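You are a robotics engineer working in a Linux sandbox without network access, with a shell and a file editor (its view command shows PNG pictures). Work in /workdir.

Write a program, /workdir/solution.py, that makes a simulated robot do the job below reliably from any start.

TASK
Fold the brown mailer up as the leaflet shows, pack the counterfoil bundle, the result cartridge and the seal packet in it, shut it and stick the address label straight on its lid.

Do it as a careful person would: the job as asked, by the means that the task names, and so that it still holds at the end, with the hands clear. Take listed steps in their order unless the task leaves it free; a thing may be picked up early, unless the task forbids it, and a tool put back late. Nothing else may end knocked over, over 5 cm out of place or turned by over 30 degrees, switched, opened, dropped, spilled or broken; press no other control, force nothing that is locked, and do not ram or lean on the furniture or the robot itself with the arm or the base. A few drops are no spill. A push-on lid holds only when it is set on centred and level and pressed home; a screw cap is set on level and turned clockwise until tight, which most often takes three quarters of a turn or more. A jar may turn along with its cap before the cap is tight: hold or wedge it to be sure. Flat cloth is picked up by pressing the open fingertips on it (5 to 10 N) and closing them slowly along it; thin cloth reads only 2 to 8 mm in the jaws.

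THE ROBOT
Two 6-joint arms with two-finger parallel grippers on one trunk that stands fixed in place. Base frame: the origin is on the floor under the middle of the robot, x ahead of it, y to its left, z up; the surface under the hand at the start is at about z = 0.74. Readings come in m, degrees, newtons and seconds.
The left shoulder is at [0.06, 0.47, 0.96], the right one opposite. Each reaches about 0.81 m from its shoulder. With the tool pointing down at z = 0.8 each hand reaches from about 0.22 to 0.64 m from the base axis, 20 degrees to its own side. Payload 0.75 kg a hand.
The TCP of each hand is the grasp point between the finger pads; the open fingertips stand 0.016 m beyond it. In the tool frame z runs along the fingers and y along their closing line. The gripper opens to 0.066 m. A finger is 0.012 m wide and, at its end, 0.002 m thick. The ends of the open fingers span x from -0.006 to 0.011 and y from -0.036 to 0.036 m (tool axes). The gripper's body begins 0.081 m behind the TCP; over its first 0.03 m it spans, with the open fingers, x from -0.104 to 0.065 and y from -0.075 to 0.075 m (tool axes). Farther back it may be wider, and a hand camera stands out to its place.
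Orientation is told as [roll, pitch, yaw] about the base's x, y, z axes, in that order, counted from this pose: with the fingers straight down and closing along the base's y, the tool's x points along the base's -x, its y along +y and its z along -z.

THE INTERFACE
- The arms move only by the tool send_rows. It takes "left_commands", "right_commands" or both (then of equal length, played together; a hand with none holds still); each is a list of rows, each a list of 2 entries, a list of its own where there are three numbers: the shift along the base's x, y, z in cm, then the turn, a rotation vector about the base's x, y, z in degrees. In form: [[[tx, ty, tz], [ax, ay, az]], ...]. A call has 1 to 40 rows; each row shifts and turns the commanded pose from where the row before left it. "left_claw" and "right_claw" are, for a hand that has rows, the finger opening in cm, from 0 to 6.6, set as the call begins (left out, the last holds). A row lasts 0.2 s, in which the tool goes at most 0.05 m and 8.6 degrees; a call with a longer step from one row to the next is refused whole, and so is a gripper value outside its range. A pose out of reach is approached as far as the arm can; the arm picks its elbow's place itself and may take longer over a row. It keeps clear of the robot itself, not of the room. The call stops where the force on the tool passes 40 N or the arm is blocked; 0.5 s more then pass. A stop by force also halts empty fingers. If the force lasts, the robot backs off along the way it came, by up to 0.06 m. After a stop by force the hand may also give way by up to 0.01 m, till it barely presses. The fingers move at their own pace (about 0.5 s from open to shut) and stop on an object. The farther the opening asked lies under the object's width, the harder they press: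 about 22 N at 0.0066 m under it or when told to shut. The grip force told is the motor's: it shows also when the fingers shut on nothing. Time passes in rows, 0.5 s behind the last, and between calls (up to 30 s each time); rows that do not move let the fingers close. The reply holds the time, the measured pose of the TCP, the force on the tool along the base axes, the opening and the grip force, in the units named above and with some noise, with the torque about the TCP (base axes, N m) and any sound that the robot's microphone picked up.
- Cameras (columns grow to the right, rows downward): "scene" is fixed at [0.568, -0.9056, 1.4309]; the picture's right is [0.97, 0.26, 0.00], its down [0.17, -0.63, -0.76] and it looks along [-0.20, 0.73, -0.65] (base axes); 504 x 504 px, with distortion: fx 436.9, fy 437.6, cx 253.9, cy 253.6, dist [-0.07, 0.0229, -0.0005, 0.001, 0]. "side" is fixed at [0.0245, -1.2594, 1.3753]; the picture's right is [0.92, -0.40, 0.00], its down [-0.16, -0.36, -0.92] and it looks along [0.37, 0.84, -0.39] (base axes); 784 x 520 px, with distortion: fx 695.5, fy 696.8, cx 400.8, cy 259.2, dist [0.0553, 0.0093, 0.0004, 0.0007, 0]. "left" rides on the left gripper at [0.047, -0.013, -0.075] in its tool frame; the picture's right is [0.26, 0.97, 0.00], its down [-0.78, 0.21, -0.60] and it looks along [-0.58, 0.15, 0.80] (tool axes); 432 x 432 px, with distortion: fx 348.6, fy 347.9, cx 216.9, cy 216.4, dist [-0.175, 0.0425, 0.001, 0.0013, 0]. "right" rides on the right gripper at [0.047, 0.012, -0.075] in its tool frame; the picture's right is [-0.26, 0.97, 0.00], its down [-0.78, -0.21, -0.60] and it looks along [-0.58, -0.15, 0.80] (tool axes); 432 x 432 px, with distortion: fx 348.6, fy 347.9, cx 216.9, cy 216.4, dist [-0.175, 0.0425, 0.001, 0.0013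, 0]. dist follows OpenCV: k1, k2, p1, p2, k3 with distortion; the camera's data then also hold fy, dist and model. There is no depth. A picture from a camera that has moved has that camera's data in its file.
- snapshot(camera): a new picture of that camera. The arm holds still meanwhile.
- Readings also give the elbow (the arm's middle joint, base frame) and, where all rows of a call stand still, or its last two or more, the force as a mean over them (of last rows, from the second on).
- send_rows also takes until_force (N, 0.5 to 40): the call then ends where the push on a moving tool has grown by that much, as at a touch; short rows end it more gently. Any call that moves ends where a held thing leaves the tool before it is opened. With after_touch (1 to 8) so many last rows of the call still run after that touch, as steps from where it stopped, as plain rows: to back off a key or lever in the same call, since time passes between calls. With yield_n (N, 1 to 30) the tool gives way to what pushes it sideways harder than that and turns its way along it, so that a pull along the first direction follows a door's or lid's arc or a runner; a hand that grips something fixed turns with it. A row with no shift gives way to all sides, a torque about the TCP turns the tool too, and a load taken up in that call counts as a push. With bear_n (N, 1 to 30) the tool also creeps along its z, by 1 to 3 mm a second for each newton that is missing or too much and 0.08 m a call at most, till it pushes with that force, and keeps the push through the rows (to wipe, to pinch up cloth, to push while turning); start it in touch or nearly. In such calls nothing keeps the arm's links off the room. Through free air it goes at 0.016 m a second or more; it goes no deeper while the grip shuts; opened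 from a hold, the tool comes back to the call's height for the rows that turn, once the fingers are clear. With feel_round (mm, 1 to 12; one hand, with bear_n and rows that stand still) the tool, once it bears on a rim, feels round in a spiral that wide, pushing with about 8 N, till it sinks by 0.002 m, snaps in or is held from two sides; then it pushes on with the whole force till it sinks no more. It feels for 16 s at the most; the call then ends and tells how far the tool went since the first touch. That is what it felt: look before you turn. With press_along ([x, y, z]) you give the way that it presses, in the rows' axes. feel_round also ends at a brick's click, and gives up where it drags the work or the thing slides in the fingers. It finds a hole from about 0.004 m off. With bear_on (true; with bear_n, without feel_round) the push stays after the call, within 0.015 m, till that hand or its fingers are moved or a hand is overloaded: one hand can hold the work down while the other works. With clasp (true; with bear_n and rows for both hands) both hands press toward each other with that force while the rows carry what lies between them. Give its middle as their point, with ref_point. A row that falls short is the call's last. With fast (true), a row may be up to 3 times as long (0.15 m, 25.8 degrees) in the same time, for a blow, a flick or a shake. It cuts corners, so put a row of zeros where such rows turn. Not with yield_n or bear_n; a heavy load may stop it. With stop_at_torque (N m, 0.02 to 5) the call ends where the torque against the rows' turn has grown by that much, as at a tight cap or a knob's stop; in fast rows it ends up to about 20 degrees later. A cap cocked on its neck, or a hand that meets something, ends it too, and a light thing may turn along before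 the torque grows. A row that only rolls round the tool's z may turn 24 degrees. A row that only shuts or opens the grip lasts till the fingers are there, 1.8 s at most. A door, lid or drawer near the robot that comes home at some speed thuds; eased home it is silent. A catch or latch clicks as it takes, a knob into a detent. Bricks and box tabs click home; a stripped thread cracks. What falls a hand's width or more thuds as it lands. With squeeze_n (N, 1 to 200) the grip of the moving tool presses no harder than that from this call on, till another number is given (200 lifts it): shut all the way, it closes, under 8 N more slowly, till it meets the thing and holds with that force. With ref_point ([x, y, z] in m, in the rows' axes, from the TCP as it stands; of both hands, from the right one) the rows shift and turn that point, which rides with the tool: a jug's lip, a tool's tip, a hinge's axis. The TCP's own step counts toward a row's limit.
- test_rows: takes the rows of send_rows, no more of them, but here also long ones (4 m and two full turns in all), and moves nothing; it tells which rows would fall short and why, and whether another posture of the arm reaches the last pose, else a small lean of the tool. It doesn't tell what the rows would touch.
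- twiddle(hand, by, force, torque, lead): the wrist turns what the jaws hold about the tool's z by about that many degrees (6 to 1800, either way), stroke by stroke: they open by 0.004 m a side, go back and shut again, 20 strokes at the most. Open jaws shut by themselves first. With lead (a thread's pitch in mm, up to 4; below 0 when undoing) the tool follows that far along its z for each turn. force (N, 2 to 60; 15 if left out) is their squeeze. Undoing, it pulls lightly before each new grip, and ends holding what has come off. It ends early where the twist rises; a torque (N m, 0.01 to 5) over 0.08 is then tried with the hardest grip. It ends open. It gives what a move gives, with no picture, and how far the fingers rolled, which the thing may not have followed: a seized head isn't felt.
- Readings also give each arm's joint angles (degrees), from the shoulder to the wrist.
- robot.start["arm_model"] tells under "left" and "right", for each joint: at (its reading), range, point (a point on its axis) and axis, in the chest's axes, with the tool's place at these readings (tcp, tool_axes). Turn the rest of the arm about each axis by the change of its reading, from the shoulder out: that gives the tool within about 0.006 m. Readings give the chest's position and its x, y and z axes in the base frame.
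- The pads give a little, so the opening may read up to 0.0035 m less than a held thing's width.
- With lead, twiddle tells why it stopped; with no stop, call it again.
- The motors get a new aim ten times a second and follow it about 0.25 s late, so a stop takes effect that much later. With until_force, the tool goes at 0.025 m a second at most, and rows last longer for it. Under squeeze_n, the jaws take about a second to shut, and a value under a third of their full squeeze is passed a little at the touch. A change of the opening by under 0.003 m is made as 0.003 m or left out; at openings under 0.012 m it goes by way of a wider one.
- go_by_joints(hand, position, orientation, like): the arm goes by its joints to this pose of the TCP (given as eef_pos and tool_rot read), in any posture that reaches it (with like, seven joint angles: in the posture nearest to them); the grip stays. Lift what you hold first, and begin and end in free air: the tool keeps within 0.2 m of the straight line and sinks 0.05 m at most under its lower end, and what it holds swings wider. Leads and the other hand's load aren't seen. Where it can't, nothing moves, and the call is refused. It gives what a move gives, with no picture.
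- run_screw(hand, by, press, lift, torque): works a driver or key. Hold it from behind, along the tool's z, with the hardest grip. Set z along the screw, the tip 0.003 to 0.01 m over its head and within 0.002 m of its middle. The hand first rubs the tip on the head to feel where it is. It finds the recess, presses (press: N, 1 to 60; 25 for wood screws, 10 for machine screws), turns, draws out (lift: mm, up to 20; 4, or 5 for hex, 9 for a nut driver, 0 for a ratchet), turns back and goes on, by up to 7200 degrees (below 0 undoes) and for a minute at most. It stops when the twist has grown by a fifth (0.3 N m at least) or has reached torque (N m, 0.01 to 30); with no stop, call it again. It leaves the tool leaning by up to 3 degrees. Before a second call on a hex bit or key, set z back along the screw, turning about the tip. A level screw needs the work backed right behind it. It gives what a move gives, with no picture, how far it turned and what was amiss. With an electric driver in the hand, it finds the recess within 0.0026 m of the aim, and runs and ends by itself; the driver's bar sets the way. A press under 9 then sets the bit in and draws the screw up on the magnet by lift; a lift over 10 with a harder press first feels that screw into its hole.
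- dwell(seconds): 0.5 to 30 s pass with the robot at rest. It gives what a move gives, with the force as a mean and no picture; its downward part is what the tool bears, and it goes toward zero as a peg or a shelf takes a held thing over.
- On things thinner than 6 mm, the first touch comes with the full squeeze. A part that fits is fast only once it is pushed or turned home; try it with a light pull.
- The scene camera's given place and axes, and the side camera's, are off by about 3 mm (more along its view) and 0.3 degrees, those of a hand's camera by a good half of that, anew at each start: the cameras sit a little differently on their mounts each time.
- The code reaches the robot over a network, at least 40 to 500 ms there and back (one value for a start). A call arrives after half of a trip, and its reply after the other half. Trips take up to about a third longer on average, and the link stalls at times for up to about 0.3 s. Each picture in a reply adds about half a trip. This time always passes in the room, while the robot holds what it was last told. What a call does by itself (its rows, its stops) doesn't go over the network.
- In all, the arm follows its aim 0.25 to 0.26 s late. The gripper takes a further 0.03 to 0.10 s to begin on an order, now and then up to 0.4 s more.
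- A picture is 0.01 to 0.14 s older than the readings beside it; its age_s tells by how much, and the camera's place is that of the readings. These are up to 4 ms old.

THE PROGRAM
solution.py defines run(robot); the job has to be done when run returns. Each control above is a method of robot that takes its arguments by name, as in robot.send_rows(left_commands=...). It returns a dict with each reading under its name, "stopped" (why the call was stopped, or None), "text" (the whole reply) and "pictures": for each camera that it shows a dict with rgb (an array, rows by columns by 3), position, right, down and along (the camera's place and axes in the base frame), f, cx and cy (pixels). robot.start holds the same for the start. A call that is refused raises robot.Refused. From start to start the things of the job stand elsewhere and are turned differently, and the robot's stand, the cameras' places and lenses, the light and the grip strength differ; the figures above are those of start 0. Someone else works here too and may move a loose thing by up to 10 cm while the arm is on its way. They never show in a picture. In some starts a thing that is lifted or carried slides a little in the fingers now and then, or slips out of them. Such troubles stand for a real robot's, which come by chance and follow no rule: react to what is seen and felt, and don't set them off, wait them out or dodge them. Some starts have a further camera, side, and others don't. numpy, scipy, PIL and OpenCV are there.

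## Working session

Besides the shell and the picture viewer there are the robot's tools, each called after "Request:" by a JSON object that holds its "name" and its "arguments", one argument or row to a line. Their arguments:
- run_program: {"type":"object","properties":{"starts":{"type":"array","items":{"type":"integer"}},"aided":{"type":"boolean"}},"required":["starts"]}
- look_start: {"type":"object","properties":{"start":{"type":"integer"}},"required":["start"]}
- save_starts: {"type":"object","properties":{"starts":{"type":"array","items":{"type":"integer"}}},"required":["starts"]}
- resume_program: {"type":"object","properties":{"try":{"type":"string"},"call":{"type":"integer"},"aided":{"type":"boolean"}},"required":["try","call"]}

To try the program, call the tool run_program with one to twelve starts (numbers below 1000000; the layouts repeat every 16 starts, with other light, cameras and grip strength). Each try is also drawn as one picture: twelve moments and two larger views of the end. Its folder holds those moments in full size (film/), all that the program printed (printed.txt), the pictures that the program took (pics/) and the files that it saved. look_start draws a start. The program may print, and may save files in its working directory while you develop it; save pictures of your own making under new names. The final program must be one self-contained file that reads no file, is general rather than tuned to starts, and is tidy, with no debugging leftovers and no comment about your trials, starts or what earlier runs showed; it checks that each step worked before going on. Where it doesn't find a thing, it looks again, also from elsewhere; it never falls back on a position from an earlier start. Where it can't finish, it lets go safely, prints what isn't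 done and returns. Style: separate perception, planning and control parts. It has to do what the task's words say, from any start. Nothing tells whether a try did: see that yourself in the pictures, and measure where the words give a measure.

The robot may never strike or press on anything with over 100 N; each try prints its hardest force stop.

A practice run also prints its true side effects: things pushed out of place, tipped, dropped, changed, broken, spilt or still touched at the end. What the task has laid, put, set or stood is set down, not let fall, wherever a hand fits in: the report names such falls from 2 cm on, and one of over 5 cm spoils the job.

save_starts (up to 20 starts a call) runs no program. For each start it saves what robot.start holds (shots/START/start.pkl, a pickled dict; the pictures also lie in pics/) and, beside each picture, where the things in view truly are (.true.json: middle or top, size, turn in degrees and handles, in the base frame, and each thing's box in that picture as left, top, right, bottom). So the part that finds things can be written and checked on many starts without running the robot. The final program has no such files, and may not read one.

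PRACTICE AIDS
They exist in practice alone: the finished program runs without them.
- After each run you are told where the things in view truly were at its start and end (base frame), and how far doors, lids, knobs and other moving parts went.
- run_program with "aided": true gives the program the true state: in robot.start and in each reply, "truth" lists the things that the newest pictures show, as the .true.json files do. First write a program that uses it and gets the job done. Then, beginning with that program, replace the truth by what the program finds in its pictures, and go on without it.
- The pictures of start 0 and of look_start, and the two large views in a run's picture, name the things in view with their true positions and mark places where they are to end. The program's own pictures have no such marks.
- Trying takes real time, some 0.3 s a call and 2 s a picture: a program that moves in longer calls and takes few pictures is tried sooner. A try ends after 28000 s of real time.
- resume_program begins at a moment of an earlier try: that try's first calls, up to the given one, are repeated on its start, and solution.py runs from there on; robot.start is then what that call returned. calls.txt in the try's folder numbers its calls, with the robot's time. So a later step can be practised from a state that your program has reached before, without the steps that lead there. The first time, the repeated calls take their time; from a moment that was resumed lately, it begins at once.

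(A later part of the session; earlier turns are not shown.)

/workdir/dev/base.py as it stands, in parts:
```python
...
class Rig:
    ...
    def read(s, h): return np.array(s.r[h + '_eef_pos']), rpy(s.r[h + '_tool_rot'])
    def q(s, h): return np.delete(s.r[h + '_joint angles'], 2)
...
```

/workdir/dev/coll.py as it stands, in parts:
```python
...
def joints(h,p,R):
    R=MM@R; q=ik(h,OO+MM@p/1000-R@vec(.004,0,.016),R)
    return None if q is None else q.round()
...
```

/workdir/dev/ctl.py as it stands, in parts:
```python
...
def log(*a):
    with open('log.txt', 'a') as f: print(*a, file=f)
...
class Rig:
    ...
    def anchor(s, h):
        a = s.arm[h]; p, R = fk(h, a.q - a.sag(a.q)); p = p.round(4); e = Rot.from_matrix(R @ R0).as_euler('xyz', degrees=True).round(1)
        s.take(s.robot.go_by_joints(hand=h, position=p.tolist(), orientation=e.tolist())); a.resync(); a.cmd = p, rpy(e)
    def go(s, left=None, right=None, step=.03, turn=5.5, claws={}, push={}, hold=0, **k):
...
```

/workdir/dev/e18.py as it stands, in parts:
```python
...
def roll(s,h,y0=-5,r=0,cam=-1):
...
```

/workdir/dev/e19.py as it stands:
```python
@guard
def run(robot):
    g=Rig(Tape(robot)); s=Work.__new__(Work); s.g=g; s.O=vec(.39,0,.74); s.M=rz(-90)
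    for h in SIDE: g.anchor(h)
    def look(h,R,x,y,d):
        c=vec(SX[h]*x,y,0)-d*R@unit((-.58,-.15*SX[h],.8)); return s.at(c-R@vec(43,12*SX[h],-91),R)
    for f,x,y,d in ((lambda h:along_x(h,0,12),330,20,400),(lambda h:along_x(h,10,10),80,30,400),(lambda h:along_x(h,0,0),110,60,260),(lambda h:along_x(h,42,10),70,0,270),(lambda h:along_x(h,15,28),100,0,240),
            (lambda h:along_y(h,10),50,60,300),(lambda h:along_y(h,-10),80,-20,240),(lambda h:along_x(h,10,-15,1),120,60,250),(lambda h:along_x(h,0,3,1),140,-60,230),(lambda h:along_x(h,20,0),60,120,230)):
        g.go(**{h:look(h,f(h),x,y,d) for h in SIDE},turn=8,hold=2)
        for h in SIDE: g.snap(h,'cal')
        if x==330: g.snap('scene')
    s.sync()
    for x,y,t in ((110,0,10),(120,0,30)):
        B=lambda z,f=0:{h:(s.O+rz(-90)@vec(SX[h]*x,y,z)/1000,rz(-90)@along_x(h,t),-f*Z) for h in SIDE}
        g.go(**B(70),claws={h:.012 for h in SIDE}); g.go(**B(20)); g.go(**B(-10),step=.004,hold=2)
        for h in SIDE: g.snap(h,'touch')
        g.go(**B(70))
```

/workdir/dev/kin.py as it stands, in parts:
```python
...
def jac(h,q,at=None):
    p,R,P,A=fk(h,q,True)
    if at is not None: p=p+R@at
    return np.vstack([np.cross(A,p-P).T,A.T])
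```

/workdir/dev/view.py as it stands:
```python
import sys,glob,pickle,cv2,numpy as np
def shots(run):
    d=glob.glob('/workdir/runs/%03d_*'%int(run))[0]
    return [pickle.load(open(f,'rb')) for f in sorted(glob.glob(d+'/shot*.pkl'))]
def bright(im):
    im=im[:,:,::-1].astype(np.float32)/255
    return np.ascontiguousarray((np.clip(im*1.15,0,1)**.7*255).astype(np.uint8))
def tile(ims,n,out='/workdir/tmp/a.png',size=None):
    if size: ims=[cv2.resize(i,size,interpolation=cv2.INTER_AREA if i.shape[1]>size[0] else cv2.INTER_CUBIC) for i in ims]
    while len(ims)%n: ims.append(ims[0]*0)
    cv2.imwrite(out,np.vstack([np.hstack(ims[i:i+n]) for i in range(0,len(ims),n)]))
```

View /workdir/tmp/a.png

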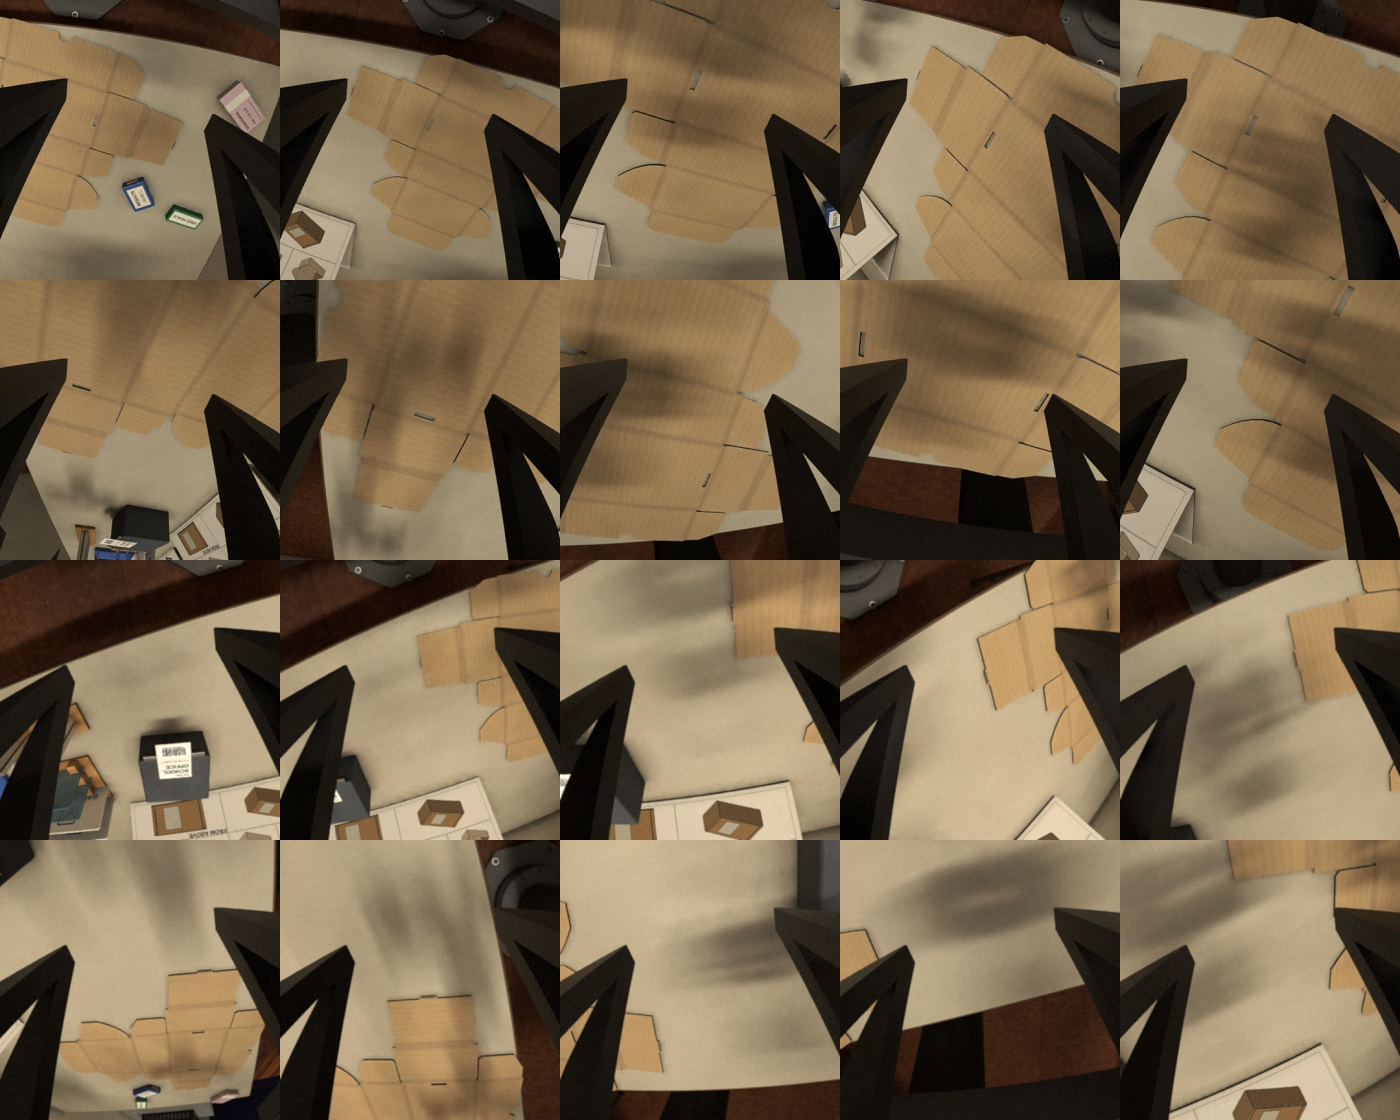

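```bash
cd /workdir
python3 - <<'E'
exec(open('dev/view.py').read())
from scipy.ndimage import gaussian_filter1d
from scipy.signal import find_peaks
for d in sorted(glob.glob('runs/042_*')):
    S=[pickle.load(open(f,'rb')) for f in sorted(glob.glob(d+'/shot*.pkl'))]; o=d[9:]
    for cam in ('left','right','scene'):
        P=np.vstack([cv2.blur(s['rgb'],(3,3)).reshape(-1,3) for s in S if s['cam']==cam][:2]).astype(float)+1; P=P[P.mean(1)>80]
        w=np.log(P[:,0]/P[:,2]); h=gaussian_filter1d(np.histogram(w,150,(-.2,1.3))[0]*1.,1.5); pk=find_peaks(h,prominence=h.max()*.08)[0]
        o+=' | '+' '.join('%.2f%s'%(p*.01-.2,tuple(int(x) for x in np.median(P[abs(w-p*.01+.2)<.02],0))) for p in pk)
    print(o)
ims=[]
for n in (0,3):
    r=pickle.load(open('shots/%d/start.pkl'%n,'rb'))
    im=bright(r['pictures']['left']['rgb']); ims+=[im[95:185,40:130],im[150:240,295:385]]
tile(ims,4,size=(300,300))
E
```

```text
start0 | 0.33(174, 155, 125) 0.63(168, 130, 89) | 0.37(148, 129, 102) 0.68(151, 115, 77) | 0.28(191, 168, 144) 0.37(173, 149, 119) 0.67(175, 132, 89)
start1 | 0.26(138, 128, 106) 0.55(154, 127, 89) | 0.22(210, 195, 169) 0.29(174, 159, 130) 0.60(156, 126, 85) | 0.00(256, 256, 256) 0.21(187, 173, 151) 0.31(155, 140, 113) 0.59(166, 134, 91)
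start13 | 0.34(137, 120, 98) 0.64(138, 105, 73) | 0.30(128, 114, 95) 0.60(140, 108, 76) | 0.24(171, 152, 134) 0.33(146, 128, 105) 0.40(120, 100, 80)
start2 | 0.30(157, 143, 116) 0.61(159, 128, 87) | 0.33(241, 207, 173) 0.40(210, 177, 141) 0.70(210, 157, 104) | 0.25(201, 181, 157) 0.32(185, 164, 135) 0.39(122, 104, 82) 0.62(184, 145, 99)
start4 | 0.31(152, 139, 111) 0.61(151, 122, 82) | 0.33(180, 162, 129) 0.63(172, 137, 91) | -0.02(252, 256, 256) 0.36(113, 100, 79)
start5 | 0.41(165, 140, 109) 0.72(157, 116, 76) | 0.33(171, 152, 122) 0.64(160, 125, 84) | 0.30(198, 174, 146) 0.39(168, 145, 113) 0.45(149, 124, 94) 0.68(172, 132, 87)
start9 | 0.28(158, 145, 119) 0.59(150, 120, 83) | 0.30(159, 143, 117) 0.61(153, 122, 83) | 0.00(256, 256, 256) 0.10(86, 81, 78) 0.18(203, 187, 168) 0.27(175, 160, 133) 0.56(188, 151, 107)
```

View /workdir/tmp/a.png

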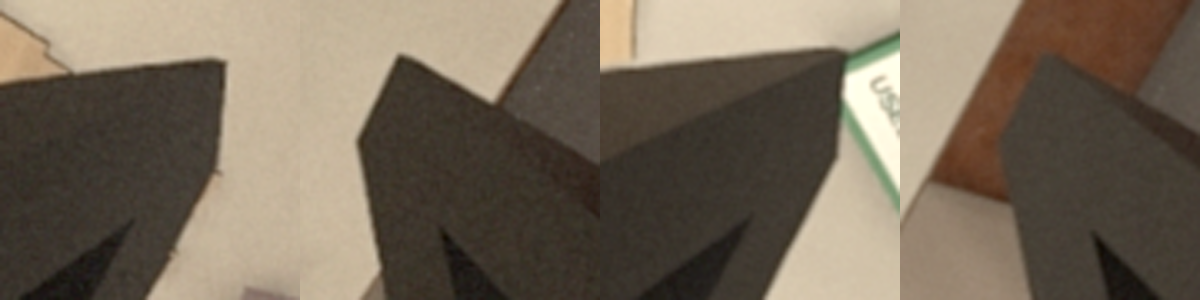

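```bash
mkdir -p /workdir/src && cd /workdir/src && cat > 0_head.py <<'E'
"""Fold the brown mailer, pack the three things, shut it and stick the address label on its lid.

Lengths are in mm, angles in degrees and forces in N. Places are given in the bench frame: x to
the robot's right, y ahead of it, z up from the bench top. The mailer's own frame has its origin
under the middle of its base, x toward its right side and y toward its lid.
"""
from collections import namedtuple

import cv2
import numpy as np
from scipy.ndimage import gaussian_filter1d, map_coordinates, maximum_filter
from scipy.optimize import least_squares
from scipy.spatial.transform import Rotation


class Failure(Exception):
    """A step could not be done."""


# --------------------------------------------------------------------------------------------
# Geometry
# --------------------------------------------------------------------------------------------

X, Y, Z = np.eye(3)
ZERO = np.zeros(3)


def vec(*parts):
    return np.array(parts, float)


def norm(v):
    return np.linalg.norm(v, axis=-1)


def unit(v):
    v = np.asarray(v, float)
    return v / np.maximum(norm(v), 1e-12)[..., None]


def cos_sin(angle):
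    return vec(np.cos(np.radians(angle)), np.sin(np.radians(angle)))


def angle_of(x, y):
    return np.degrees(np.arctan2(y, x))


def wrapped(angle, period=360):
    return (angle + period / 2) % period - period / 2


def turn(vector):
    """Rotation matrix of a rotation vector."""
    return cv2.Rodrigues(np.radians(np.asarray(vector, float)))[0]


def turn_vector(matrix):
    return np.degrees(Rotation.from_matrix(matrix).as_rotvec())


class Pose:
    """A frame: its origin p and its axes, the columns of R."""

    def __init__(self, p, R=np.eye(3)):
        self.p, self.R = np.asarray(p, float), R

    @classmethod
    def flat(cls, x, y, yaw, z=0):
        return cls((x, y, z), turn(yaw * Z))

    @property
    def yaw(self):
        return angle_of(*self.R[:2, 0])

    def __mul__(self, inner):
        return Pose(self.p + self.R @ inner.p, self.R @ inner.R)

    def inverse(self):
        return Pose(-self.p @ self.R, self.R.T)

    def outer(self, points):
        return np.asarray(points, float) @ self.R.T + self.p

    def inner(self, points):
        return (np.asarray(points, float) - self.p) @ self.R

    def nudged(self, change):
        """This frame shifted along and turned about its own axes."""
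        return self * Pose(change[:3], turn(change[3:]))

    def change_to(self, other):
        between = self.inverse() * other
        return np.r_[between.p, turn_vector(between.R)]


def at_height(points, z):
    points = np.asarray(points, float)
    return np.concatenate([points, np.full(points.shape[:-1] + (1,), float(z))], -1)


def mirrored(half):
    return half + [(-x, y) for x, y in half[::-1]]


def along_edges(corners, spacing, closed=True):
    """Points spread along a polyline, and the line's direction at each."""
    corners = np.asarray(corners, float)
    ends = np.roll(corners, -1, 0) if closed else corners[1:]
    points, ways = [], []
    for a, b in zip(corners, ends):
        count = int(norm(b - a) / spacing)
        if count >= 2:
            points += [a + (b - a) * (k + .5) / count for k in range(count)]
            ways += [unit(b - a)] * count
    return np.array(points), np.array(ways)


E
cat > 1_model.py <<'E'
# --------------------------------------------------------------------------------------------
# Models: the arms and the mailer
# --------------------------------------------------------------------------------------------

SIDE = {'left': -1, 'right': 1}
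OTHER = {'left': 'right', 'right': 'left'}
ROBOT = Pose.flat(0, 0, 90, -740)           # the robot's base frame
UPPER_ARM, UPPER_CRANK = np.hypot(59.55, 300), angle_of(300, 59.55)
FOREARM, WRIST_TO_TCP = 300, 199.7
TIPS = Pose((4, 0, 16))                     # midway between the fingertips, seen from the TCP
FULL_OPENING = 66


def shoulder(hand):
    return vec(470 * SIDE[hand], 60, 220)


def arm_chain(hand, q):
    """The TCP's pose for six joint angles, with a point on each joint's axis and that axis."""
    s = SIDE[hand]
    links = ((ZERO, s * Z, q[0] + 90 * s), (ZERO, Y, q[1]), (vec(59.55, 0, 300), Y, q[2] - 90),
             (FOREARM * X, s * X, q[3]), (ZERO, Y, q[4]), (ZERO, s * X, q[5]))
    frame, points, axes = Pose(shoulder(hand)), [], []
    for offset, axis, angle in links:
        frame = frame * Pose(offset, turn(axis * angle))
        points.append(frame.p)
        axes.append(frame.R @ axis)
    return frame * Pose(WRIST_TO_TCP * X, turn(90 * Y)), np.array(points), np.array(axes)


def tcp_pose(hand, q):
    return arm_chain(hand, q)[0]


def joint_angles(hand, tcp):
    """The elbow-up joint angles that put the TCP at a pose, or None where it is too far."""
    s = SIDE[hand]
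    wrist = tcp.outer(-WRIST_TO_TCP * Z) - shoulder(hand)
    far = norm(wrist)
    if far > UPPER_ARM + FOREARM:
        return None
    waist = angle_of(*wrist[:2])
    rise = np.degrees(np.arccos((UPPER_ARM**2 + far**2 - FOREARM**2) / (2 * UPPER_ARM * far)))
    bend = np.degrees(np.arccos((UPPER_ARM**2 + FOREARM**2 - far**2) / (2 * UPPER_ARM * FOREARM)))
    lift = angle_of(wrist[2], norm(wrist[:2])) - rise - UPPER_CRANK
    elbow = 180 - bend + UPPER_CRANK
    M = (turn(waist * Z) @ turn((lift + elbow - 90) * Y)).T @ tcp.R @ turn(-90 * Y)
    return vec(s * (waist - 90), lift, elbow, s * angle_of(-M[2, 0], M[1, 0]),
               np.degrees(np.arccos(np.clip(M[0, 0], -1, 1))), s * angle_of(M[0, 2], M[0, 1]))


CARD = 3
BLANK = mirrored([
    (55, 277), (64, 274.5), (70.5, 268), (73, 259), (73, 217), (77, 216), (78, 209.5), (133, 190),
    (133, 162), (126, 150), (117, 139), (105, 129.5), (92, 123), (80, 120), (85, 114), (106, 114),
    (133, 98), (133, 58), (129, 54), (133, 51.5), (155, 51.5), (156, 48), (223.5, 46),
    (223.5, -46), (156, -48), (155, -51.5), (133, -51.5), (129, -54), (133, -58), (133, -98),
    (106, -114), (85, -114), (85, -116.5), (11, -116.5), (8, -109), (3, -106)])


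E
cat > 2_see.py <<'E'
# --------------------------------------------------------------------------------------------
# Perception: pictures and edges
# --------------------------------------------------------------------------------------------

CARD_WARMTH = .305      # by how much the card's log(red / blue) exceeds the bench top's


class View:
    """One picture, with its lens and the place from which it was taken."""

    def __init__(self, camera, picture, q=None):
        self.camera, self.q = camera, q
        self.rgb = cv2.GaussianBlur(np.asarray(picture['rgb'], np.float32) + 1, (0, 0), .8)
        self.focal = vec(picture['f'], picture.get('fy', picture['f']))
        self.centre = vec(picture['cx'], picture['cy'])
        self.distortion = np.array(picture.get('dist', [0] * 5), float)
        axes = np.column_stack([picture[name] for name in ('right', 'down', 'along')])
        self.told = ROBOT * Pose(1000 * np.array(picture['position']),
                                 Rotation.from_matrix(axes).as_matrix())
        self.pose = self.told
        self.light = self.rgb.mean(2)
        self.lit = self.light > .4 * np.percentile(self.light, 80)
        self.warmth = np.log(self.rgb[..., 0] / self.rgb[..., 2])
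        self.bench_warmth = 0

    @property
    def brownness(self):
        """Nothing on the bench top and on black, and growing with the light on card."""
        return self.rgb[..., 0] - np.exp(self.bench_warmth) * self.rgb[..., 2]

    def pixels(self, points, pose=None):
        ray = (pose or self.pose).inner(points)
        x, y = np.clip(ray[..., :2] / np.maximum(ray[..., 2:], 1), -1.5, 1.5).T
        k1, k2, p1, p2, k3 = self.distortion
        r = x * x + y * y
        gain = 1 + r * (k1 + r * (k2 + r * k3))
        bent = np.array([x * gain + 2 * p1 * x * y + p2 * (r + 2 * x * x),
                         y * gain + 2 * p2 * x * y + p1 * (r + 2 * y * y)]).T
        return bent * self.focal + self.centre

    def shows(self, pixels, margin=3):
        return ((pixels > margin) & (pixels < vec(*self.light.shape[::-1]) - 1 - margin)).all(-1)

    def normals(self, points, ways, pose=None):
        """The picture's direction to the left of edges, as one walks along them on the picture."""
        step = unit(self.pixels(points + .1 * ways, pose) - self.pixels(points, pose))
        return np.c_[step[:, 1], -step[:, 0]]

    def from_above(self, image, grid):
        """An image of this view, resampled at a grid of points; zero where they are unseen."""
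        return cv2.remap(np.float32(image), np.float32(self.pixels(grid)), None, cv2.INTER_LINEAR)


def sample(image, pixels):
    return map_coordinates(image, [pixels[..., 1], pixels[..., 0]], order=1, mode='nearest')


def steepest_fall(image, pixels, normals, reach, weigh=None):
    """Where along each normal the image falls most steeply, and how steeply."""
    steps = np.arange(-reach - 4, reach + 4.01, .5)
    line = pixels[:, None] + normals[:, None] * steps[:, None]
    fall = -gaussian_filter1d(sample(image, line), 1.5, order=1, axis=1)
    if weigh:
        fall *= weigh(line)
    rows, best = np.arange(len(fall)), 8 + fall[:, 8:-8].argmax(1)
    before, peak, after = (fall[rows, best + k] for k in (-1, 0, 1))
    shift = np.clip(.25 * (before - after) / np.minimum(before + after - 2 * peak, -1e-6), -.5, .5)
    return pixels + normals * (steps[best] + shift)[:, None], peak


def bench_warmth(views):
    """The bench top's log(red / blue) in one camera's pictures of bench and card."""
    values = np.concatenate([view.warmth[view.lit] for view in views])
    counts = np.sqrt(gaussian_filter1d(np.histogram(values, 200, (-.5, 1.5))[0] * 1., 2))
    apart = round(100 * CARD_WARMTH)
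    return np.argmax(counts[:-apart] + counts[apart:]) / 100 - .495


# --------------------------------------------------------------------------------------------
# Perception: the flat blank, and the arms' calibration on it
# --------------------------------------------------------------------------------------------

MAP_CELL = 5
MAP = np.stack(np.meshgrid(np.arange(-750, 750, MAP_CELL), np.arange(-100, 950, MAP_CELL)), -1)
FINGER_RIM = ((19, 15.5, -18), (8.5, 2.3, 16.5), (8.5, 0, 16.5), (-1.5, 0, 16.5), (-15, 0, -18))
Sighting = namedtuple('Sighting', 'view pose weight')   # a camera's pose in the blank's frame


def blank_scores(view, yaws):
    """How well the flat blank matches a picture, for each yaw and each cell of the map."""
    excess = (view.warmth - view.bench_warmth) / CARD_WARMTH
    evidence = np.clip(3 - 6 * abs(excess - 1), -1, 1) * view.lit
    seen = view.from_above(evidence, at_height(MAP, CARD))
    scores = []
    for yaw in yaws:
        shape = np.zeros((131, 131), np.float32)
        cv2.fillPoly(shape, [np.int32(BLANK @ turn(-yaw * Z)[:2, :2] / MAP_CELL + 65.5)], 1)
        scores.append(cv2.filter2D(seen, -1, 2 * shape - maximum_filter(shape, 9),
                                   borderType=cv2.BORDER_CONSTANT))
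    return np.array(scores)


def find_blank(views):
    """The blank's rough pose as each picture has it, or None where no blank shows."""
    yaws = np.arange(0, 360, 5)
    scores = [blank_scores(view, yaws) for view in views]
    total = sum(maximum_filter(score, (3, 9, 9), mode='wrap') + score for score in scores)
    k, row, column = np.unravel_index(total.argmax(), total.shape)
    if total.max() < 3000:
        return None
    near = (abs(wrapped(yaws - yaws[k])) <= 15)[:, None, None] & (norm(MAP - MAP[row, column]) < 90)
    peaks = [np.unravel_index((score * near).argmax(), total.shape) for score in scores]
    return [Pose.flat(*MAP[row, column], yaws[k]) for k, row, column in peaks]


def fit_camera(view, pose, points, ways, image, reaches, firmness, least_fall, weigh=None):
    """Moves a camera's pose till known edges lie on the picture's. Gives the pose, the edge
    points that agree, those that were looked for, and the Jacobian of the first."""
    for reach in reaches:
        pixels = view.pixels(points, pose)
        shown = np.flatnonzero(view.shows(pixels))
        normals = view.normals(points[shown], ways[shown], pose)
        found, fall = steepest_fall(image, pixels[shown], normals, reach, weigh)
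        clear = fall > least_fall

        def misfit(change):
            off = view.pixels(points[shown[clear]], pose.nudged(change)) - found[clear]
            return np.r_[(off * normals[clear]).sum(1), change * firmness]

        fit = least_squares(misfit, np.zeros(6), loss='cauchy', f_scale=reach / 8, max_nfev=15)
        pose = pose.nudged(fit.x)
    agree = abs(fit.fun[:-6]) < 1
    return pose, shown[clear][agree], shown, fit.jac[:-6][agree]


def sight_blank(view, blank, reach):
    """Measures where a picture was taken from, by the flat blank's outline; None if unsure."""
    points, ways = along_edges(at_height(BLANK, CARD), 4)

    def not_into_dark(line):
        light = sample(view.light, line)
        return np.roll(light, -8, 1) > .5 * np.roll(light, 8, 1)

    reaches = [r for r in (30, 20, 12, 6, 4) if r <= reach]
    pose, agree, shown, slopes = fit_camera(view, blank.inverse() * view.pose, points, ways,
                                            view.brownness, reaches, np.repeat((.1, .3), 3), 1.5,
                                            not_into_dark)
    lit = sample(np.float32(view.lit), view.pixels(points[shown], pose)).sum()
    if len(agree) < max(40, .55 * lit):
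        return None
    spread = np.linalg.inv(slopes.T @ slopes + 1e-6 * np.eye(6)) + np.diag(np.repeat((.3, .004), 3))
    return Sighting(view, pose, np.linalg.cholesky(np.linalg.inv(spread)).T)


def sight_fingers(view):
    """A hand camera's pose in its tool's frame, by the open fingertips; None if unsure."""
    rims = [(np.array(FINGER_RIM) + FULL_OPENING / 2 * Y) * (1, s, 1) for s in (1, -1)]
    edges = [along_edges(rims[0][::-1], 1.2, False), along_edges(rims[1], 1.2, False)]
    points, ways = (np.vstack(part) for part in zip(*edges))
    mount = tcp_pose(view.camera, view.q).inverse() * view.told
    pose, agree, shown, _ = fit_camera(view, mount, points, ways, -np.log(view.light + 30),
                                       (20, 12, 6, 4), np.repeat((.1, 100), 3), .03)
    return pose if len(agree) > .7 * len(shown) else None


E
cd /workdir; cat > dev/lib.py <<'E'
import glob,pickle,sys,json,time
exec(''.join(open(f).read() for f in sorted(glob.glob('/workdir/src/*.py'))))
exec(open('/workdir/dev/view.py').read())
np.set_printoptions(precision=2,suppress=True,linewidth=200)
def q_of(r,h): return joint_angles(h,ROBOT*Pose(1000*np.array(r[h+'_eef_pos']),Rotation.from_euler('xyz',r[h+'_tool_rot'],degrees=True).as_matrix()@np.diag([-1.,1,-1])))
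def old_views(d):
    S=[pickle.load(open(f,'rb')) for f in sorted(glob.glob(d+'/shot*.pkl'))]; V=[]
    for s in S:
        v=View(s['cam'],s,q_of(s['r'],s['cam']) if s['cam'] in SIDE else None); v.tag=s['tag']; v.truth=s['truth']; v.raw=s['rgb']; v.r=s['r']; V.append(v)
    return V
def true_pose(t): return Pose.flat(-1000*t['centre'][1],1000*t['centre'][0],t['yaw']+90)
E
cat > tmp/fg.py <<'E'
exec(open('/workdir/dev/lib.py').read())
V=[]
for n in range(16):
    r=pickle.load(open('/workdir/shots/%d/start.pkl'%n,'rb'))
    V+=[View(h,r['pictures'][h],q_of(r,h)) for h in SIDE]
def rim(x): return ((x[0],x[1],-18),(x[2],x[3],x[4]),(x[2],0,x[4]),(x[5],0,x[7]),(x[6],0,-18))
def pts(x):
    P=[];W=[]
    for s in (1,-1):
        c=((np.array(rim(x))+33*Y)*(1,s,1))[::-s]
        for a,b in zip(c,c[1:]):
            if norm(a-b)>5: P+=[a+(b-a)*t for t in np.linspace(.1,.9,12)]; W+=[unit(b-a)]*12
    return np.array(P),np.array(W)
x=vec(19,15.5,8.5,2.3,16.5,-1.5,-15,16.5); x0=x.copy(); D=np.zeros((32,3)); M=[tcp_pose(v.camera,v.q).inverse()*v.told for v in V]
print(np.mean([m.p for m in M[::2]],0),np.mean([m.p for m in M[1::2]],0))
for reach in (25,14,6,4):
    P,W=pts(x); O=[]
    for v,m,d in zip(V,M,D):
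        m=Pose(m.p+d,m.R); u=v.pixels(P,m); n=v.normals(P,W,m); f,g=steepest_fall(-np.log(v.light+30),u,n,reach); O.append((f,n,(g>.05)&v.shows(u,8)))
    def res(z):
        P=pts(z[:8])[0]; return np.r_[np.concatenate([((v.pixels(P,Pose(m.p+d,m.R))-f)*n).sum(1)[k] for v,m,d,(f,n,k) in zip(V,M,z[8:].reshape(-1,3),O)]),z[8:]/8,(z[:8]-x0)*[0,1,0,1,0,0,0,0]]
    r=least_squares(res,np.r_[x,D.ravel()],loss='soft_l1',f_scale=reach/8,max_nfev=12); x=r.x[:8]; D=r.x[8:].reshape(-1,3); print(x,np.median(abs(r.fun)))
print(D.mean(0),D.std(0),D[6:8])
E
python3 tmp/fg.py
```

```text
[ 46.71 -12.55 -75.6 ] [ 47.27  11.76 -75.76]
[17.88 15.73  8.3   2.57 21.34 -1.33 -7.94 21.03] 0.8587649341118582
[16.25 14.92  8.46  2.02 17.3  -1.23 -7.42 17.17] 0.6473160965785234
[15.67 15.01  8.41  2.34 15.4  -1.08 -7.47 15.34] 0.4401796853938168
[15.6  15.21  8.42  2.42 15.27 -1.02 -7.56 15.27] 0.3733733751519117
[ 0.04  0.53 -0.11] [1.51 0.99 2.23] [[ 1.78  0.02 -5.82]
 [ 0.41  2.12 -0.3 ]]
```

```bash
cd /workdir; cat >> tmp/fg.py <<'E'
P=pts(x)[0]; E=np.array([np.where(k,((v.pixels(P,Pose(m.p+d,m.R))-f)*n).sum(1),np.nan) for v,m,d,(f,n,k) in zip(V,M,D,O)])
np.set_printoptions(precision=1)
for k in (0,1): print(np.nanmedian(E[k::2],0).reshape(6,12)[:,::2].ravel())
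print(np.nanmedian(abs(E),1))
E
python3 tmp/fg.py 2>/dev/null | tail -3
```

```text
[-1.  -0.7 -0.6 -0.3 -0.1 -0.   0.3  0.3  0.3  0.4  0.2  0.3  0.  -0.  -0.  -0.2 -0.1 -0.2  0.3  0.   0.   0.1  0.1  0.  -0.4 -0.5 -0.5 -0.6 -0.6 -0.7 -0.4  0.2  0.9  1.7  2.5  3.4]
[ 3.9  2.9  2.1  1.4  0.6 -0.  -0.9 -0.8 -0.7 -0.8 -0.6 -0.6 -0.1 -0.1 -0.1  0.  -0.1 -0.1  0.1  0.1  0.1  0.1  0.1  0.   0.3  0.2  0.3  0.3  0.3  0.3  0.  -0.1 -0.3 -0.5 -0.5 -0.7]
[0.3 0.5 0.3 0.2 0.5 0.4 0.4 0.3 0.4 0.3 0.4 0.6 0.3 0.4 0.3 0.4 0.2 0.5 1.  0.2 0.4 0.5 0.5 0.4 0.2 0.3 0.4 0.3 0.5 0.2 0.4 0.5]
```

```bash
cd /workdir; sed -i 's/\*\[0,1,0,1,0,0,0,0\]/*[0,.01,0,.01,0,0,0,0]/; s/x=vec(19,15.5,8.5,2.3,16.5,-1.5,-15,16.5)/x=vec(15.6,15.2,8.4,2.4,15.3,-1,-7.5,15.3)/; s/max_nfev=12/max_nfev=25/' tmp/fg.py; python3 tmp/fg.py 2>/dev/null | tail -6
```

```text
[15.55 15.02  8.39  2.54 14.96 -1.02 -7.51 14.96] 0.369702556998083
[ 0.04  0.53 -0.42] [1.52 0.99 2.23] [[ 1.78  0.02 -6.12]
 [ 0.43  2.11 -0.61]]
[-0.9 -0.7 -0.5 -0.3 -0.2 -0.   0.3  0.3  0.3  0.4  0.2  0.3  0.  -0.  -0.1 -0.2 -0.1 -0.2  0.2  0.1  0.1  0.1  0.1  0.1 -0.4 -0.4 -0.5 -0.6 -0.6 -0.7 -0.4  0.2  0.9  1.6  2.4  3.3]
[ 3.8  2.9  2.   1.3  0.6 -0.  -0.9 -0.8 -0.7 -0.8 -0.7 -0.6 -0.1 -0.1 -0.1 -0.  -0.1 -0.1  0.1  0.1  0.1  0.1  0.   0.   0.3  0.2  0.3  0.3  0.3  0.3  0.  -0.1 -0.3 -0.5 -0.5 -0.7]
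[0.2 0.5 0.3 0.2 0.5 0.4 0.4 0.3 0.4 0.3 0.4 0.6 0.2 0.4 0.3 0.3 0.2 0.5 1.1 0.2 0.4 0.5 0.5 0.4 0.2 0.4 0.3 0.3 0.5 0.2 0.4 0.5]
```

```bash
cd /workdir; sed -i 's/^FINGER_RIM = .*/FINGER_RIM = ((11, 7.1, 3), (8.4, 2.5, 15.2), (8.4, 0, 15.2), (-1, 0, 15.2), (-7.5, 0, -18))/' src/2_see.py
cat >> src/2_see.py <<'E'
class Calibration:
    """How far each arm's joints and each camera's mount are off from what the robot tells."""

    def __init__(self):
        self.joints = {hand: np.zeros(6) for hand in SIDE}
        self.mounts = {camera: np.zeros(6) for camera in (*SIDE, 'scene')}
        self.mount_shifts = {hand: [] for hand in SIDE}
        self.blanks, self.sightings = [], []

    def camera_pose(self, view):
        change = self.mounts[view.camera]
        if view.q is None:
            return view.told.nudged(change)
        mount = tcp_pose(view.camera, view.q).inverse() * view.told
        return (tcp_pose(view.camera, view.q + self.joints[view.camera])
                * Pose(mount.p + change[:3], mount.R @ turn(change[3:])))

    def see_fingers(self, view):
        mount = sight_fingers(view)
        if mount:
            told = tcp_pose(view.camera, view.q).inner(view.told.p)
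            self.mount_shifts[view.camera].append(mount.p - told)

    def see_blank(self, views):
        """Refines the calibration by pictures of the flat blank; gives its pose, or None."""
        guesses = find_blank(views)
        if not guesses:
            return None
        found = [(sight_blank(view, guess, 20), guess) for view, guess in zip(views, guesses)]
        found = [pair for pair in found if pair[0]]
        if len(found) < 2:
            return None
        self.blanks.append(found[0][1])
        self.sightings.append([sighting for sighting, _ in found])
        for reach in (12, 6):
            self.solve(views)
            self.sightings[-1] = [sighting for view in views
                                  if (sighting := sight_blank(view, self.blanks[-1], reach))]
        self.solve(views)
        return self.blanks[-1] if len(self.sightings[-1]) >= 2 else None

    def solve(self, views):
        def misfit(values):
            self.joints = dict(zip(self.joints, values[:12].reshape(2, 6)))
            self.mounts = dict(zip(self.mounts, values[12:30].reshape(3, 6)))
            self.blanks = [Pose.flat(*row) for row in values[30:].reshape(-1, 3)]
            parts = [offsets / (1.2, 1.2, 1.2, 3, 3, 3) for offsets in self.joints.values()]
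            for camera, change in self.mounts.items():
                shifts = self.mount_shifts.get(camera)
                parts += [(change[:3] - np.median(shifts, 0)) / .3 if shifts else change[:3] / 3,
                          change[3:] / .25]
            parts += [seen.weight @ (blank * seen.pose).change_to(self.camera_pose(seen.view))
                      for blank, group in zip(self.blanks, self.sightings) for seen in group]
            return np.concatenate(parts)

        start = np.concatenate([*self.joints.values(), *self.mounts.values(),
                                *[(*blank.p[:2], blank.yaw) for blank in self.blanks]])
        misfit(least_squares(misfit, start, loss='soft_l1', f_scale=2, max_nfev=12).x)
        for view in views:
            view.pose = self.camera_pose(view)


E
cat > tmp/tc.py <<'E'
exec(open('/workdir/dev/lib.py').read())
np.set_printoptions(precision=1); ALL={}
for d in sorted(glob.glob('/workdir/runs/042_*'))+['/workdir/runs/005_start3']:
    V=[v for v in old_views(d) if v.tag!='touch'][:21]; T=true_pose(V[-1].truth['brown mailer'])
    for n in (5,21):
        t=time.process_time(); C=Calibration(); U=V[:n]
        for v in U:
            v.pose=v.told; v.bench_warmth=bench_warmth([w for w in U if w.camera==v.camera])
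            if v.q is not None: C.see_fingers(v)
        b=C.see_blank(U)
        if not b: print(d,n,'none'); continue
        E=np.array([(b*s.pose).change_to(s.view.pose) for s in C.sightings[0]])
        print(d[18:],n,len(E),T.change_to(b)[[0,1,5]],C.joints['left'],C.joints['right'],np.median(abs(E),0)*[1,1,1,10,10,10],'%.0fs'%(time.process_time()-t))
    ALL[d]=C
pickle.dump({d:(C.joints,C.mounts) for d,C in ALL.items()},open('/workdir/tmp/cals.pkl','wb'))
R={}
for d,C in list(ALL.items())[:7]:
    for s in C.sightings[0]:
        v=s.view
        if v.q is None: continue
        P=tcp_pose(v.camera,v.q+C.joints[v.camera]).outer(60*Z); e=(C.blanks[0]*s.pose).outer(v.pose.inner(P))-P
        R.setdefault(int(v.r['time']*0+np.round(v.q[5]/12)*12+0)*1000+int(np.round(v.q[0]/8)*8),[]).append(e*[SIDE[v.camera],1,1])
for k,e in sorted(R.items()):
    if len(e)>4: print(k,len(e),np.median(e,0),np.std(e,0))
E
python3 tmp/tc.py
```

```text
start0 5 4 [ 0.7 -5.8 -0.3] [ 0.5 -0.1  0.1 -2.2  0.7  0.4] [-0.5 -0.5  0.5  2.2  0.4 -1.1] [2.  1.5 0.3 1.4 1.4 0.2] 3s
start0 21 19 [-0.8 -5.1 -0.4] [ 0.8 -0.2  0.5 -2.6  0.2  0.9] [-0.5 -0.3  0.5  2.3  0.3 -1. ] [0.9 1.  1.1 1.4 1.8 0.8] 12s
start1 5 4 [ 2.7  1.8 -0.2] [-0.9  0.3  0.4 -1.1  0.2  0.6] [ 0.5 -0.5  0.4 -1.4 -1.   1.4] [3.  0.2 0.4 0.6 4.1 1.8] 3s
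start1 21 20 [-1.3  1.   0.1] [ 0.3  0.3 -0.2 -2.3  0.8  2.8] [ 0.9  0.1 -0.3 -1.4 -0.9  1.7] [1.9 2.  1.4 2.9 3.6 1.4] 13s
start13 5 4 [ 0.3  3.3 -0.3] [-0.5  0.2 -0.7  0.6  1.9  0.9] [-0.1  0.9 -0.8 -1.1  2.5  1.3] [2.3 1.2 1.4 1.5 2.5 1.5] 3s
start13 21 20 [-4.9  4.6 -0.4] [-0.2 -0.2  0.3  0.9  1.2  1. ] [ 0.   0.2 -0.  -0.8  2.6  1.9] [1.1 1.3 0.8 2.1 2.  1.4] 12s
start2 5 4 [5.4 8.1 0. ] [-0.8  0.1 -0.   2.3 -2.8  0.5] [ 1.3  0.6  0.  -4.8 -1.2  2.4] [3.2 3.8 1.  4.2 4.8 1.5] 3s
start2 21 18 [ 3.4  5.8 -0.1] [-0.2 -0.1 -0.4  1.8 -1.9  1.5] [ 1.   0.7 -0.8 -4.6 -0.5  2.1] [2.3 4.7 1.6 5.1 4.1 1.7] 12s
start4 5 4 [-1.8  7.4  0.1] [-0.3  0.3 -0.1 -0.2 -1.1  2.1] [ 0.1  0.3  0.1 -1.8 -1.9 -2.7] [1.7 2.2 0.4 1.4 0.8 0.3] 3s
start4 21 18 [-0.6  5.3  0.1] [-0.1  0.3 -0.4 -0.1 -0.8  2.3] [ 0.8  0.4 -0.6 -2.2 -1.2 -1.7] [1.5 2.  1.4 3.6 1.9 1.1] 11s
start5 5 4 [ 5.6  6.2 -0.8] [ 0.6  1.  -1.  -0.8 -1.3  0.8] [-0.9  0.3 -0.2  0.7 -0.9 -2.9] [2.8 1.5 1.7 1.8 2.4 1.2] 3s
start5 21 18 [ 3.   3.5 -0.7] [ 0.3  0.4 -0.4 -0.5 -1.5  0.6] [-0.5  0.   0.   0.8 -0.7 -2.4] [3.9 1.  1.3 1.8 5.4 1.3] 12s
start9 5 4 [-4.5 -3.8  0.2] [ 0.1  0.1  0.2 -0.2  2.   0.6] [ 0.7  0.2  0.1 -1.5  1.4 -2.6] [2.1 0.5 0.1 0.4 2.3 0.6] 3s
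start9 21 19 [-3.7 -3.1  0.4] [-0.3 -0.4  0.4  0.1  2.   0.6] [ 0.6  0.4 -0.3 -1.6  1.7 -2.6] [1.3 1.3 0.6 2.7 2.1 0.7] 12sTraceback (most recent call last):
  File "/workdir/tmp/tc.py", line 10, in <module>
    b=C.see_blank(U)
  File "<string>", line 379, in see_blank
  File "<string>", line 401, in solve
    return func(*args, **kwargs)
    vector_fun = VectorFunction(
        fun_wrapped,
    ...<6 lines>...
        workers=workers
    )
    self._update_fun()
    ~~~~~~~~~~~~~~~~^^
    self.f = self.fun_wrapped(xp_copy(self.x))
             ~~~~~~~~~~~~~~~~^^^^^^^^^^^^^^^^^
    return np.atleast_1d(self.fun(x))
                         ~~~~~~~~^^^
    return self.f(x, *self.args, **self.kwargs)
           ~~~~~~^^^^^^^^^^^^^^^^^^^^^^^^^^^^^^
  File "<string>", line 395, in misfit
  File "<string>", line 354, in camera_pose
KeyError: 'side'
```

```bash
cd /workdir; cat > tmp/tc2.py <<'E'
exec(open('/workdir/dev/lib.py').read())
import os
np.set_printoptions(precision=1)
if not os.path.exists('/workdir/tmp/sight.pkl'):
    A={}
    for d in sorted(glob.glob('/workdir/runs/042_*')):
        U=[v for v in old_views(d) if v.tag!='touch'][:21]; T=true_pose(U[-1].truth['brown mailer']); C=Calibration()
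        for v in U:
            v.bench_warmth=bench_warmth([w for w in U if w.camera==v.camera])
            if v.q is not None: C.see_fingers(v)
        b=C.see_blank(U)
        A[d[18:]]=dict(T=(*T.p[:2],T.yaw),m={h:np.median(C.mount_shifts[h],0) for h in SIDE},S=[(s.view.camera,s.view.q,s.view.told.p,s.view.told.R,s.pose.p,s.pose.R,s.weight,U.index(s.view)) for s in C.sightings[0]],j=C.joints)
    pickle.dump(A,open('/workdir/tmp/sight.pkl','wb'))
A=pickle.load(open('/workdir/tmp/sight.pkl','rb'))
def fit(a,use):
    S=[(h,q,tcp_pose(h,q).inverse()*Pose(p,R),Pose(sp,sR),W) for h,q,p,R,sp,sR,W,i in a['S'] if q is not None]
    def res(x,raw=False):
        o=[]; B=Pose.flat(*(x[:3]+a['T']))
        for h,q,m,sp,W in S:
            z=x[3:].reshape(2,-1)[int(h=='right')]; qq=q+z[:6]
            if 'scale' in use: qq=qq+z[12:18]*(q-[50,30,90,0,50,0])/100
            if 'sin' in use: qq=qq+z[12:18]*np.sin(np.radians(q))+z[18:24]*np.cos(np.radians(q))
            T=tcp_pose(h,qq)
            if 'base' in use: T=Pose(shoulder(h)).nudged(z[12:18]*[3,3,3,.5,.5,0])*Pose(-shoulder(h))*T
            if 'tool' in use: T=T.nudged(z[18:24]*[3,3,3,1,1,0])
            e=(B*sp).change_to(T*Pose(m.p+a['m'][h]+z[6:9]*.3,m.R@turn(z[9:12]*.25))); o.append(e if raw else W@e)
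        if raw: return np.array(o)
        z=x[3:].reshape(2,-1); return np.r_[np.ravel(o),z[:,:6].ravel()/3,z[:,6:12].ravel(),z[:,12:].ravel()/3]
    r=least_squares(res,np.zeros(3+48),method='lm',max_nfev=250); return np.sqrt((r.fun[:6*len(S)]**2).mean()),r.x,res(r.x,True)
for k in ('start2','start5','start13'):
    for use in ('','scale','sin','base','tool'):
        e,x,E=fit(A[k],use); print(k,use,'%.2f'%e,x[:3],x[15:27][abs(x[15:27])>1e-6],x[39:][abs(x[39:])>1e-6])
E
python3 tmp/tc2.py
```

```text
start2  1.38 [ 3.7  6.2 -0. ] [] []
start2 scale 1.27 [ 3.6  8.6 -0.1] [-0.7 -1.  -0.3  0.1 -0.3 -0.3] [-0.3 -0.8 -0.2  0.2  0.4 -0.1]
start2 sin 1.14 [2.8 9.9 0.2] [ 0.  -0.8 -0.2 -0.3  1.2 -0.3  0.6 -0.2  0.3 -0.6  0.9 -0.1] [-0.3 -0.2 -1.4 -0.   4.8 -0.   0.   1.5  0.1 -0.5  1.7 -0.1]
start2 base 1.10 [ 3.5  5.2 -0.4] [ 1.2  0.2 -0.2 -0.6  0.1] [-1.2 -0.2 -0.5  1.2 -0.9]
start2 tool 1.35 [4.1 5.9 0. ] [-0.3 -0.3  0.   0.1  0.1] [ 0.2  0.2  0.4 -0.  -0. ]
start5  1.16 [ 0.6  4.9 -0.8] [] []
start5 scale 1.06 [-0.5  2.7 -0.9] [ 0.5  0.5 -0.1  0.2  0.5  0. ] [-0.6 -0.2 -0.7  0.2 -0.6 -0.1]
start5 sin 0.99 [ 0.1  3.9 -1. ] [ 0.1  0.7 -0.1  0.4  1.9 -0.  -0.2  1.7 -0.   0.5  0.4  0. ] [-0.7 -0.1 -0.   0.5  1.6  0.  -0.5  0.1  0.3  0.4  1.2 -0.2]
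start5 base 0.93 [-0.1  4.8 -0.5] [-0.  -0.1  0.7  1.5  0.3] [0.  0.1 1.3 1.5 0.9]
start5 tool 1.11 [-0.1  5.1 -0.9] [ 0.2  0.1 -0.6 -0.2  0. ] [-0.4  0.4 -0.1  0.2  0.1]
start13  1.21 [ 0.4 -6.7 -0.5] [] []
start13 scale 1.03 [-1.4 -7.7 -0.4] [ 0.1  1.5  0.3 -0.1  0.8  0.1] [-0.2 -0.6 -0.4  0.   0.2 -0.1]
start13 sin 0.91 [-2.  -7.5 -0.4] [-0.9  1.6  0.6  0.3 -0.7  0.1 -1.1  1.4 -0.3  0.6 -0.9  0.1] [-1.  -0.6  0.4  0.2  3.6 -0.2 -1.  -0.   0.2  0.2  1.6  0. ]
start13 base 0.91 [ 1.1 -7.1 -0.6] [-0.2  0.   1.5  0.1  0.7] [ 0.2 -0.   0.2  1.3 -0.6]
start13 tool 1.18 [ 0.5 -6.5 -0.5] [ 0.  -0.  -0.6 -0.1 -0.2] [-0.3  0.1  0.   0.1 -0.1]
```

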